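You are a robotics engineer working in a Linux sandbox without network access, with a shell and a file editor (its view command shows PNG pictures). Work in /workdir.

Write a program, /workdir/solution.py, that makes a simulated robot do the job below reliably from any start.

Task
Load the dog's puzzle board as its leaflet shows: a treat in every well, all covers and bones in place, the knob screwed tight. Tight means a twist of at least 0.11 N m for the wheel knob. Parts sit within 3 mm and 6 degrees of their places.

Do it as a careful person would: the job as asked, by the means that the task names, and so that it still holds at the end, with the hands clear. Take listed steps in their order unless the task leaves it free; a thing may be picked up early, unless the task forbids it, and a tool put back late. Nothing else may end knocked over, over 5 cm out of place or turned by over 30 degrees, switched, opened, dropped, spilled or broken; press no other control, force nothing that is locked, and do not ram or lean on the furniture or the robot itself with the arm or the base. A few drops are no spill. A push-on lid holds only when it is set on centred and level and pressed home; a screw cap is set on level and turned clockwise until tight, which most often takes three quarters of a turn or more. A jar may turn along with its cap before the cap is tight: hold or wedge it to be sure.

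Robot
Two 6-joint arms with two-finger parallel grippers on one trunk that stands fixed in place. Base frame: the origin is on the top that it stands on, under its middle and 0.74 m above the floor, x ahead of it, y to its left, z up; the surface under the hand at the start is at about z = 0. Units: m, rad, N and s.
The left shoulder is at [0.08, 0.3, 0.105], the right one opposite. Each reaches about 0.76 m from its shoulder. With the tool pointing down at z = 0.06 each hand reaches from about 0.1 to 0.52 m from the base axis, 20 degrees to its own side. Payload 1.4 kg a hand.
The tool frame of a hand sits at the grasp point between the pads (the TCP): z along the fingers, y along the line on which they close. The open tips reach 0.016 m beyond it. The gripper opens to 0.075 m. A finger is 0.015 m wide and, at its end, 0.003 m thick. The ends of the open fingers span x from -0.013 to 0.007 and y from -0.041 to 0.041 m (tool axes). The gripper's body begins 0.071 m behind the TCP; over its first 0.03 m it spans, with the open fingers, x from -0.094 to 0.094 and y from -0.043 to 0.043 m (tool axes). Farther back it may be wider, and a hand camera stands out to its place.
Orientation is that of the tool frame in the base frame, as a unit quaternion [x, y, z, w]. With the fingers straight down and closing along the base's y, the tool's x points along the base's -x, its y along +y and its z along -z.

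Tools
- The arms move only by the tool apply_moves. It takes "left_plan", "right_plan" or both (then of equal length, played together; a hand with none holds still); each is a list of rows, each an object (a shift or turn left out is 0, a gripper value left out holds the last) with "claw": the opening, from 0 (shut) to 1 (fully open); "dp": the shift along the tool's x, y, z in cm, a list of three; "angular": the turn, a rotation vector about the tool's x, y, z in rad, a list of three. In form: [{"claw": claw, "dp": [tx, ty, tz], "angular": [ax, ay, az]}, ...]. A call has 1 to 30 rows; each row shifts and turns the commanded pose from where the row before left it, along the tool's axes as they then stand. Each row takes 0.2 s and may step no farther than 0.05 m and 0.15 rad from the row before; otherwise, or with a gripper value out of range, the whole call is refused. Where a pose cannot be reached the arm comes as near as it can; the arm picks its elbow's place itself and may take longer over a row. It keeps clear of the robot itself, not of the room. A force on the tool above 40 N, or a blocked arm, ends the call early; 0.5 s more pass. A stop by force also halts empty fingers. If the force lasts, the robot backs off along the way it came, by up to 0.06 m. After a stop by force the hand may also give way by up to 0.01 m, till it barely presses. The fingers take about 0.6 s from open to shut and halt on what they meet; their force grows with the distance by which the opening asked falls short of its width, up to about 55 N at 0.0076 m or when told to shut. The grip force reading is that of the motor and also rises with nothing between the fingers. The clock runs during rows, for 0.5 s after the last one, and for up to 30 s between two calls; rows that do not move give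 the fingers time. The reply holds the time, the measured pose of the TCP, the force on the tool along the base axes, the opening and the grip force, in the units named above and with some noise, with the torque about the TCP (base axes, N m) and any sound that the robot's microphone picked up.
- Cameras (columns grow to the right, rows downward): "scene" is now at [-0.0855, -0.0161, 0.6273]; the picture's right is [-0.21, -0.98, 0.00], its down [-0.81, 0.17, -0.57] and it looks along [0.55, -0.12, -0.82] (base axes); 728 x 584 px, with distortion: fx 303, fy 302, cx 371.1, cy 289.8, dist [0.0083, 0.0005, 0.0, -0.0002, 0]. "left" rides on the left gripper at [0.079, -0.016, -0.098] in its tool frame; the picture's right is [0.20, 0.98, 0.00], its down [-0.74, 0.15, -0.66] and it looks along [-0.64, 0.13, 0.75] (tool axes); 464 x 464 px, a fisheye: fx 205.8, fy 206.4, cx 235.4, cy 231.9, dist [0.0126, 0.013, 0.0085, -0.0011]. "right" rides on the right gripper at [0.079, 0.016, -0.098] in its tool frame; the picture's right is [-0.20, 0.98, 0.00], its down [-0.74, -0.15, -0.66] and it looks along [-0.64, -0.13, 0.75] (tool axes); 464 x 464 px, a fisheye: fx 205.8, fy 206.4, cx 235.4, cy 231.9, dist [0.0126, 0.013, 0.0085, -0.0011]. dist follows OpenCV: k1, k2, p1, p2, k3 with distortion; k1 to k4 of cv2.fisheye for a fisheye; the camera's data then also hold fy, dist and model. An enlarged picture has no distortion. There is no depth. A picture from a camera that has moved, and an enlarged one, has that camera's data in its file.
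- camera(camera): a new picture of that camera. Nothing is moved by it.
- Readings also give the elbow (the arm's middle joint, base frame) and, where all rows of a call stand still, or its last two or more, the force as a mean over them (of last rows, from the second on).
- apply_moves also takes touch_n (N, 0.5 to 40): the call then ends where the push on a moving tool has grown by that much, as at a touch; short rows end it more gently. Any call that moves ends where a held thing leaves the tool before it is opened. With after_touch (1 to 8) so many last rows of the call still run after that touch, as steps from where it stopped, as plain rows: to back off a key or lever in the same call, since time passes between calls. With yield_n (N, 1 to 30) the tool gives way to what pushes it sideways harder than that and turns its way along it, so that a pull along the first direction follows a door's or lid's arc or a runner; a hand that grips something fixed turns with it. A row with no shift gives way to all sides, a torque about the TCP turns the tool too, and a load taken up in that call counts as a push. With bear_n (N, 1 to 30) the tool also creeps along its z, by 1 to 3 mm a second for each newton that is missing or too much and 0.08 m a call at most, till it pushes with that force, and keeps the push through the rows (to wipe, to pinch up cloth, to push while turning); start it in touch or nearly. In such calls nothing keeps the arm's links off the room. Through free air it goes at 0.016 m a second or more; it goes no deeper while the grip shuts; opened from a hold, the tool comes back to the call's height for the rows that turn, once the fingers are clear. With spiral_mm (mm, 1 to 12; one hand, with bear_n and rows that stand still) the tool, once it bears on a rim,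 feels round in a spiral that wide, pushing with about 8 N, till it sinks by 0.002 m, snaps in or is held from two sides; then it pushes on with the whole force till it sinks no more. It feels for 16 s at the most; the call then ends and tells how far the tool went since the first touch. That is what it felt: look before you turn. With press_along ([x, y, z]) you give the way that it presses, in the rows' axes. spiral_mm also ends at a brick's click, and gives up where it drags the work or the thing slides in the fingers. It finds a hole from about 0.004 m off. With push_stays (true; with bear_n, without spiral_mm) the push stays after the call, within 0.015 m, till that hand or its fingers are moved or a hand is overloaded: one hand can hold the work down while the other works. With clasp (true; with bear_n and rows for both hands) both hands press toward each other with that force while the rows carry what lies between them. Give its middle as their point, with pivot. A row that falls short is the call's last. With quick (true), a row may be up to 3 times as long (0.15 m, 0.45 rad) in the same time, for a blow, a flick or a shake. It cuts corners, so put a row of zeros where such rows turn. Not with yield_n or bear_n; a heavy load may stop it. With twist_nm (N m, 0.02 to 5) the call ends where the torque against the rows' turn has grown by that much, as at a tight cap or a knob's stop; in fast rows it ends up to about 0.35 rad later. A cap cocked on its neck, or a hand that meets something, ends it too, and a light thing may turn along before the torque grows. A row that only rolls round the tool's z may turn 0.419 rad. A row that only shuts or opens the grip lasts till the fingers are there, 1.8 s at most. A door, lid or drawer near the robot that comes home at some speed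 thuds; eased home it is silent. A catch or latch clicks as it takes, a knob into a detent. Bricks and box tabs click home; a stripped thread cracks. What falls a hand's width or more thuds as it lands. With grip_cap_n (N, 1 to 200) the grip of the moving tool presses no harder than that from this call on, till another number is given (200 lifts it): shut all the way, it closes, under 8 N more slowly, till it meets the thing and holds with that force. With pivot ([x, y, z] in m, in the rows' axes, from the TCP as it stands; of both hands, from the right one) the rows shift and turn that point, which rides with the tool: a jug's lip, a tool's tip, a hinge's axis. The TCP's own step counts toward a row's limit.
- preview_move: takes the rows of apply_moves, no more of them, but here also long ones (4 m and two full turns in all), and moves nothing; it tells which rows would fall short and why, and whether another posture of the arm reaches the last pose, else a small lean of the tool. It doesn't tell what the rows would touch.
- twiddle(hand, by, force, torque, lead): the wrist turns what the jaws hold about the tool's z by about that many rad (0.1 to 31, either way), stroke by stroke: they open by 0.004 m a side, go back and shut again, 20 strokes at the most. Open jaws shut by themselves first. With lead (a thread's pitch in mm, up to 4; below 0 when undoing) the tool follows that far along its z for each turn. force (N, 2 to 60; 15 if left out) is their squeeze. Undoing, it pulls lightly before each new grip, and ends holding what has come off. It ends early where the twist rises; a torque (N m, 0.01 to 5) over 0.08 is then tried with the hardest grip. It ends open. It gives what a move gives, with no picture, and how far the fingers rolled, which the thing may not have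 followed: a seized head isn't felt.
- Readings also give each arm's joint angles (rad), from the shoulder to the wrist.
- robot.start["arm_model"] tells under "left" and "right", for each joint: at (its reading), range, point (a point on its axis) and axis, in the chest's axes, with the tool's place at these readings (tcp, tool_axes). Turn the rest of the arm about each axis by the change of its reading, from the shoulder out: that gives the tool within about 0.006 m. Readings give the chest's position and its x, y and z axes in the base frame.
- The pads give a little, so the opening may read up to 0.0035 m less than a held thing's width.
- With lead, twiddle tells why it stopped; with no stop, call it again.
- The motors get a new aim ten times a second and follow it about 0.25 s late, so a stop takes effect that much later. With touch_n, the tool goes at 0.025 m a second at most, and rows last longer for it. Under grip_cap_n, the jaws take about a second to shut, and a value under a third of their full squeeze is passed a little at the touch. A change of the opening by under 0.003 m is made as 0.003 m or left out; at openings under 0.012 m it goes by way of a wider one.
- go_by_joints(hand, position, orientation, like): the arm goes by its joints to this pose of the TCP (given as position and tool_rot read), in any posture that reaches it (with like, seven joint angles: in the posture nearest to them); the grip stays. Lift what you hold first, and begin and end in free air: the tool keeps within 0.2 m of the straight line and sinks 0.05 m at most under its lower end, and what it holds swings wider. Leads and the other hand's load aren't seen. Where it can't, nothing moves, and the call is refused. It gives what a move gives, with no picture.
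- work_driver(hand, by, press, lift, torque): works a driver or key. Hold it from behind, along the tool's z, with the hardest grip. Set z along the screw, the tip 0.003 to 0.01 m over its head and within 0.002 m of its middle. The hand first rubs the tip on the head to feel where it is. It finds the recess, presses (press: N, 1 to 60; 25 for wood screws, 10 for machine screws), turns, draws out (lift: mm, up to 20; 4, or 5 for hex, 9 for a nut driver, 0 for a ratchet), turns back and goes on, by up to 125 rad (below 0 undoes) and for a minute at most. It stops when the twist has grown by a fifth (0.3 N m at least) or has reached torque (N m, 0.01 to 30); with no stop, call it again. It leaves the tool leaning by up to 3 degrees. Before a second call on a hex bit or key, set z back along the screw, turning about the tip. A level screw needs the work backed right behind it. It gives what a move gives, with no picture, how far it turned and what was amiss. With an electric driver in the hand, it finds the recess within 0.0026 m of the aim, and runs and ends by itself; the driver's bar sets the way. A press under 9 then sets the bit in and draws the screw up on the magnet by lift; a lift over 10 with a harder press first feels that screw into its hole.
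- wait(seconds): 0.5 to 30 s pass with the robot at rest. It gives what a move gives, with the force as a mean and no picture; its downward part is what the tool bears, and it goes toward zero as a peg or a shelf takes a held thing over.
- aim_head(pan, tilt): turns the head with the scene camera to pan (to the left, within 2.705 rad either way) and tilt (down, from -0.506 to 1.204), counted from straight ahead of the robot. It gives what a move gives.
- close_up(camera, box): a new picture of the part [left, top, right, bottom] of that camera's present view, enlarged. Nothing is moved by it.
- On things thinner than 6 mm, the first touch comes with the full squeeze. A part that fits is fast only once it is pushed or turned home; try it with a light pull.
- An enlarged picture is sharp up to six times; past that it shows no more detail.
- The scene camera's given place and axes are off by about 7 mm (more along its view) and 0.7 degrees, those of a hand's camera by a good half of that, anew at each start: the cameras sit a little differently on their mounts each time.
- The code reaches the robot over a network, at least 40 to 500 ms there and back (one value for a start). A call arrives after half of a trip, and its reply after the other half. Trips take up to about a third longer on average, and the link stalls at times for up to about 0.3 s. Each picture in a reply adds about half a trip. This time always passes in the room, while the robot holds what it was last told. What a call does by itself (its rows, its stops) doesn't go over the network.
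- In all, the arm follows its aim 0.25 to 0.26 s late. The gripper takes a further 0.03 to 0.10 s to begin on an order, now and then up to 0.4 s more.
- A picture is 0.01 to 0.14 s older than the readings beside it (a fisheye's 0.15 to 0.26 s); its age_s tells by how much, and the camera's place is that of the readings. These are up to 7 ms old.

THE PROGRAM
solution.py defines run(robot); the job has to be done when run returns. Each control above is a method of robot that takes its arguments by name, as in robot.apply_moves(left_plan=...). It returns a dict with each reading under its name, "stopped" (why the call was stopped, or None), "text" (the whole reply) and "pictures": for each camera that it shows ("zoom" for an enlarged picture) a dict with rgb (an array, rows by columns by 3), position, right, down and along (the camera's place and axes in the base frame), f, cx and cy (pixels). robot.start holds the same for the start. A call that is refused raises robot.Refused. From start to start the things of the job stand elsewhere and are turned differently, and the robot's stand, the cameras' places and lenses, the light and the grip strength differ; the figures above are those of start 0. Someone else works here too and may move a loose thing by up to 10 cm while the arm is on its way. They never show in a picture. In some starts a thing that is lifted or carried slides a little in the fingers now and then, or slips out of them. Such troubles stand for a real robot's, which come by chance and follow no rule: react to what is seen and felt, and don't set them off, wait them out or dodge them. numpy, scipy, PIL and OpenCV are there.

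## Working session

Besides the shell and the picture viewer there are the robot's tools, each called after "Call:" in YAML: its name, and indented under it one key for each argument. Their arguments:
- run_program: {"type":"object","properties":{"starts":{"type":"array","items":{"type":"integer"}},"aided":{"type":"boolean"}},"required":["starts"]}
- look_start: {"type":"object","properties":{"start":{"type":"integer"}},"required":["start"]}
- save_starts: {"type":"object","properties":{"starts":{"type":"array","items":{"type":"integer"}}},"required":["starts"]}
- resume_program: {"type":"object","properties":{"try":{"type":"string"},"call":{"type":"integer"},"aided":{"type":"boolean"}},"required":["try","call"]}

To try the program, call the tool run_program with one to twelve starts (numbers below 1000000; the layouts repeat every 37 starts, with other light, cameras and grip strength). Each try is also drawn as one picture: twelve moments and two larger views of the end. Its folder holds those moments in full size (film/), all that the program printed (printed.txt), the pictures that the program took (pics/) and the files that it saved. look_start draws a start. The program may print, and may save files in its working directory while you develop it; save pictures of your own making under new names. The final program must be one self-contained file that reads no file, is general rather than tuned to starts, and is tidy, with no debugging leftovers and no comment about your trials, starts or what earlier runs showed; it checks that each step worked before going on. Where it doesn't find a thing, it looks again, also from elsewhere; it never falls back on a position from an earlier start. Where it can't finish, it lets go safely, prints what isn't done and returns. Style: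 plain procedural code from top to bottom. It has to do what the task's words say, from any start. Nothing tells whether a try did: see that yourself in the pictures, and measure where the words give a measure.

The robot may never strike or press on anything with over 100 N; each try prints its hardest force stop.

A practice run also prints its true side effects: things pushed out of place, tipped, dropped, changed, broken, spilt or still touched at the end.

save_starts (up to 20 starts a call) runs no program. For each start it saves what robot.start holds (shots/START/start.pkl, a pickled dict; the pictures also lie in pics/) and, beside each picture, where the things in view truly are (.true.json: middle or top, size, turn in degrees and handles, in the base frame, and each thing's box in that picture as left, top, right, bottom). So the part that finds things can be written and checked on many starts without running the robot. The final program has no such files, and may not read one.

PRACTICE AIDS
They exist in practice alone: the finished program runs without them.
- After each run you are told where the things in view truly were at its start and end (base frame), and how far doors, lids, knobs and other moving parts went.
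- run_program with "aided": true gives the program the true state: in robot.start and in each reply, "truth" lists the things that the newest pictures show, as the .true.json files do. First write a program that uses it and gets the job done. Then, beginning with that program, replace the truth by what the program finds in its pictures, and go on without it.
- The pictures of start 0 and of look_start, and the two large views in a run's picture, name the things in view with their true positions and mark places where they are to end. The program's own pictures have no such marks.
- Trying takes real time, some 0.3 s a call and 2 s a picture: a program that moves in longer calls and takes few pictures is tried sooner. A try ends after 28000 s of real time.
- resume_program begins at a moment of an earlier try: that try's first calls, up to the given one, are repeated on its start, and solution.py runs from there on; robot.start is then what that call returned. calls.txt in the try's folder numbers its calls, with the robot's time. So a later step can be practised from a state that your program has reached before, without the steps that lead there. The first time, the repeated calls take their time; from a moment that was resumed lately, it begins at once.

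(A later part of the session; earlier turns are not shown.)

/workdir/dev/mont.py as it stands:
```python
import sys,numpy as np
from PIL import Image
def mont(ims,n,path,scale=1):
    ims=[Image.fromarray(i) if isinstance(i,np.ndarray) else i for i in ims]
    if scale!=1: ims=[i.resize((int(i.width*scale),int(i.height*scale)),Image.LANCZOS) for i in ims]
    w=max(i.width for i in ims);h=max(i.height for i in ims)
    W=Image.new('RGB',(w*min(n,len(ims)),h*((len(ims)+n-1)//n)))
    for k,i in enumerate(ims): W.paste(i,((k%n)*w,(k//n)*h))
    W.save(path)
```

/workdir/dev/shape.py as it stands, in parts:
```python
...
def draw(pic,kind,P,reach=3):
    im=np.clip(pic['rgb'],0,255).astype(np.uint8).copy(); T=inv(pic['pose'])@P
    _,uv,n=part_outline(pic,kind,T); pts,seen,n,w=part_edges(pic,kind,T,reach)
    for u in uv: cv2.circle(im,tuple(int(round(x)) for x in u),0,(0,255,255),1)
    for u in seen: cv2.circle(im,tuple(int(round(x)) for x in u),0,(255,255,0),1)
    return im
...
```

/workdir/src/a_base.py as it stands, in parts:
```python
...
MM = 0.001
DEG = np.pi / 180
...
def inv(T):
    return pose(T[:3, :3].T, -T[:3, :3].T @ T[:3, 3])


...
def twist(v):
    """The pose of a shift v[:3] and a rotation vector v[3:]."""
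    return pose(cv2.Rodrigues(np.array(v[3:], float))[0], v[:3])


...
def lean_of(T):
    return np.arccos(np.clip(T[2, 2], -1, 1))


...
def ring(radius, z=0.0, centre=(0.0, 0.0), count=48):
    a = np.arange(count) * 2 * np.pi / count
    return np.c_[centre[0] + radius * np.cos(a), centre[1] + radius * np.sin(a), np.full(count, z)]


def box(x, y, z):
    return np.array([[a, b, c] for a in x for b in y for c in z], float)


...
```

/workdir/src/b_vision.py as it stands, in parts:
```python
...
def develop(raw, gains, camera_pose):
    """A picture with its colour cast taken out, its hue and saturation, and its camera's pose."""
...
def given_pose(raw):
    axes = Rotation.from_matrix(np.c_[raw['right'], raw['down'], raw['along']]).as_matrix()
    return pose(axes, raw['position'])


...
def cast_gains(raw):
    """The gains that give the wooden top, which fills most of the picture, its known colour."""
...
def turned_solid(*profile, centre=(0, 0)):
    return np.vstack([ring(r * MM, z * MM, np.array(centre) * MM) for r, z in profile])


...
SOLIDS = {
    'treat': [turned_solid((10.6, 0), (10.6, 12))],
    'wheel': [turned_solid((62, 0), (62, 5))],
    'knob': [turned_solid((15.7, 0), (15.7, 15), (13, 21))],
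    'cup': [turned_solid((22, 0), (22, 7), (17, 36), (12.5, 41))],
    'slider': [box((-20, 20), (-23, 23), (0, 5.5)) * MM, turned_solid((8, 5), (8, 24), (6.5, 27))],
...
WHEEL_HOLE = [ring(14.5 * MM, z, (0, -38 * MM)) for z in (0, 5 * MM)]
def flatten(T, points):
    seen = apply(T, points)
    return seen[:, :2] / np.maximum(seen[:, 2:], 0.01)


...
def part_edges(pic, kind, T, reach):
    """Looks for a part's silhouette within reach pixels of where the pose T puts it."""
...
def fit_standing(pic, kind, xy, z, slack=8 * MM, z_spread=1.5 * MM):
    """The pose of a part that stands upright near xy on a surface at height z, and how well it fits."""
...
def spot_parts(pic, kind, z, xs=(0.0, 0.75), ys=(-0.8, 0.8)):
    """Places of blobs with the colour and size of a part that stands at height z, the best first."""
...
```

View /workdir/start0/pics/000_scene.png

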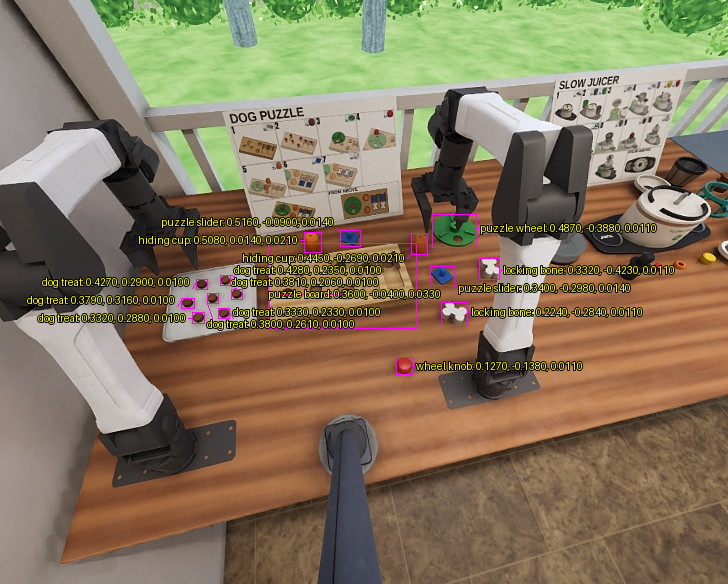

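View /tmp/a.png

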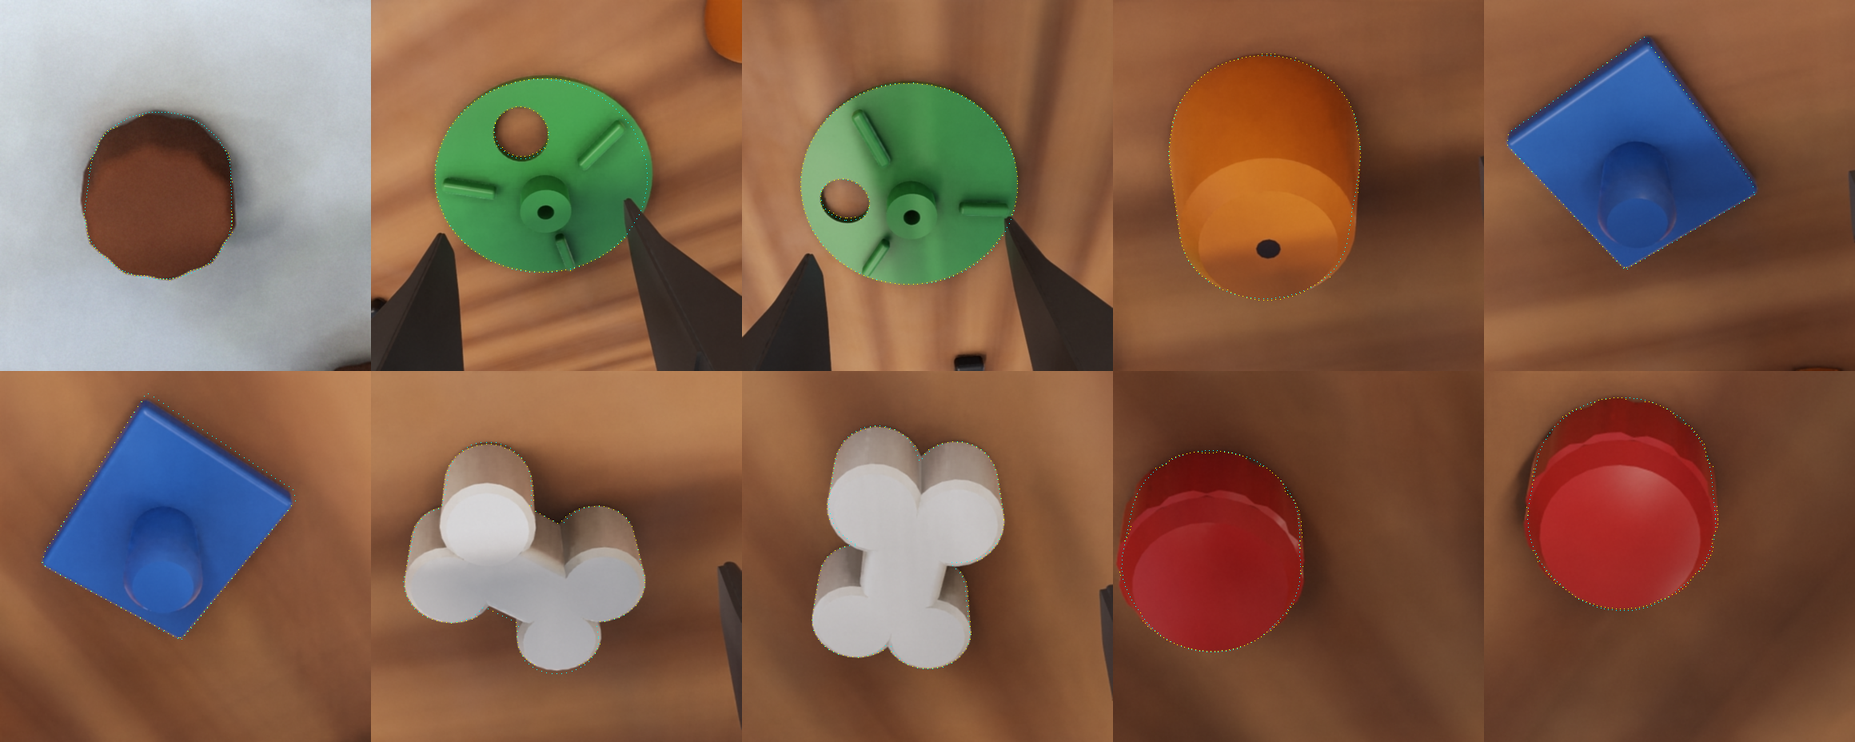

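```bash
cd /workdir; cat > dev/shape2.py <<'E'
exec(open('dev/shape.py').read().split("if __name__")[0])
D=pickle.load(open('runs/005_start0/data.pkl','rb'))
gains={d['hand']:cast_gains(d['pic']) for d in D['fing']}
models={
 'treat':([11,1.0],lambda p:[turned_solid((p[0],0),(p[0],12))],[5,.01]),
 'knob':([16,15,13.5,0.0],lambda p:[turned_solid((p[0],p[3]),(p[0],p[1]),(p[2],21))],[.05,5,5,.01]),
 'cup':([22,7,18,36,14],lambda p:[turned_solid((22,0),(p[0],p[1]),(p[2],p[3]),(p[4],41))],[1,5,5,5,5]),
 'slider':([5.5,20,23,8,24,6.5],lambda p:[box((-p[1],p[1]),(-p[2],p[2]),(0,p[0]))*MM,turned_solid((p[3],5),(p[3],p[4]),(p[5],27))],[3,.3,.1,1,1,1]),
 'bone':([10,9.5,20.8,8.8,9],lambda p:[turned_solid((p[0],0),(p[0],p[2]),(p[3],22),centre=(x,y)) for x in (-p[1],p[1]) for y in (-25.5+p[0],25.5-p[0])]+[box((-p[4],p[4]),(-15,15),(0,22))*MM],[1,1,1,1,3]),
 'wheel':([5,14.5,38],lambda p:[turned_solid((62,0),(62,p[0]))],[3,1,1]),
}
def sd(hullpts,x):
    c=hullpts[cv2.convexHull(np.float32(hullpts),returnPoints=False)[:,0]]
    s=np.roll(c,-1,0)-c; s/=np.hypot(*s.T)[:,None]+1e-12; t=x[:,None]-c[None]
    return -(s[:,0]*t[...,1]-s[:,1]*t[...,0]).min(1)
ims=[]
for kind,(p0,make,sig) in models.items():
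    p=np.array(p0,float); views=[]
    for d in D['data']:
        if d['t']['name'].split()[-1]!=kind: continue
        z=d['t']['foot_top_z'][0]; c=d['t']['centre']
        full=develop(d['pic'],gains[d['hand']],given_pose(d['pic']))
        sp=spot_parts(full,kind,z,(c[0]-.15,c[0]+.15),(c[1]-.15,c[1]+.15)); sp.sort(key=lambda p:np.hypot(*(p-c[:2])))
        pic=develop(d['zoom'],gains[d['hand']],given_pose(d['pic']))
        P,q=fit_standing(pic,kind,sp[0],z,z_spread=.02); views.append([pic,P])
    for it in range(3):
        SOLIDS[kind]=make(p)
        if kind=='wheel': WHEEL_HOLE[:]=[ring(p[1]*MM,z,(0,-p[2]*MM)) for z in (0,p[0]*MM)]
        obs=[]
        for pic,P in views:
            _,seen,_,_=part_edges(pic,kind,inv(pic['pose'])@P,8 if it<2 else 4)
            obs.append((seen-[pic['cx'],pic['cy']])/pic['f'])
        n=len(p)
        def res(x):
            r=[(x[:n]-p0)/sig*.3]; sol=make(x[:n])
            for k,(pic,P) in enumerate(views):
                v=x[n+6*k:n+6*k+6]; Q=P@twist(v*MM*[1,1,1,17,17,17]); T=inv(pic['pose'])@Q
                d=np.min([sd(flatten(T,s),obs[k]) for s in sol],0)
                if kind=='wheel':
                    h=np.max([sd(flatten(T,ring(x[1]*MM,z,(0,-x[2]*MM))),obs[k]) for z in (0,x[0]*MM)],0); d=np.where(abs(h)<abs(d),h,d)
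                r+= [d*np.linalg.norm(T[:3,3])*1000, Q[:2,2]/DEG*.05, v[5:]*.01]
            return np.concatenate(r)
        o=least_squares(res,np.r_[p,np.zeros(6*len(views))],loss='soft_l1',f_scale=.15,diff_step=None,max_nfev=40)
        p=o.x[:n]
        for k,v in enumerate(views): v[1]=v[1]@twist(o.x[n+6*k:n+6*k+6]*MM*[1,1,1,17,17,17])
    print(kind,p,'mad',np.median(abs(o.fun)).round(3),[round(v[1][2,3]*1000,1) for v in views],[round(lean_of(v[1])/DEG,1) for v in views])
    ims+=[draw(v[0],kind,v[1]) for v in views[:2]]
mont(ims,4,'/tmp/a.png',1)
E
rm /tmp/a.png; time python dev/shape2.py
```

```text
treat [0.64 1.  ] mad 0.018 [np.float64(150.4), np.float64(184.5), np.float64(166.4), np.float64(165.0)] [np.float64(0.7), np.float64(8.5), np.float64(25.7), np.float64(0.1)]
knob [15.98 12.89 10.95  0.  ] mad 0.107 [np.float64(5.5), np.float64(7.3), np.float64(5.6), np.float64(4.3)] [np.float64(1.4), np.float64(3.1), np.float64(2.1), np.float64(2.5)]
cup [21.99  6.69 18.01 35.01 13.29] mad 0.023 [np.float64(4.3), np.float64(3.8), np.float64(3.3)] [np.float64(2.2), np.float64(1.4), np.float64(3.2)]
slider [ 5.48 20.09 22.98  8.   24.    6.22] mad 0.032 [np.float64(-2.2), np.float64(2.5), np.float64(-0.0), np.float64(1.0)] [np.float64(1.3), np.float64(3.8), np.float64(3.5), np.float64(3.8)]
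bone [10.41  8.94 18.95  7.8   8.19] mad 0.028 [np.float64(5.8), np.float64(8.2), np.float64(5.6), np.float64(5.4)] [np.float64(3.0), np.float64(2.8), np.float64(2.4), np.float64(3.2)]
wheel [ 2.24 13.48 38.71] mad 0.089 [np.float64(6.4), np.float64(6.4), np.float64(5.7)] [np.float64(3.2), np.float64(2.8), np.float64(3.2)]
real	0m9.269s
user	0m15.501s
sys	0m0.104s
```

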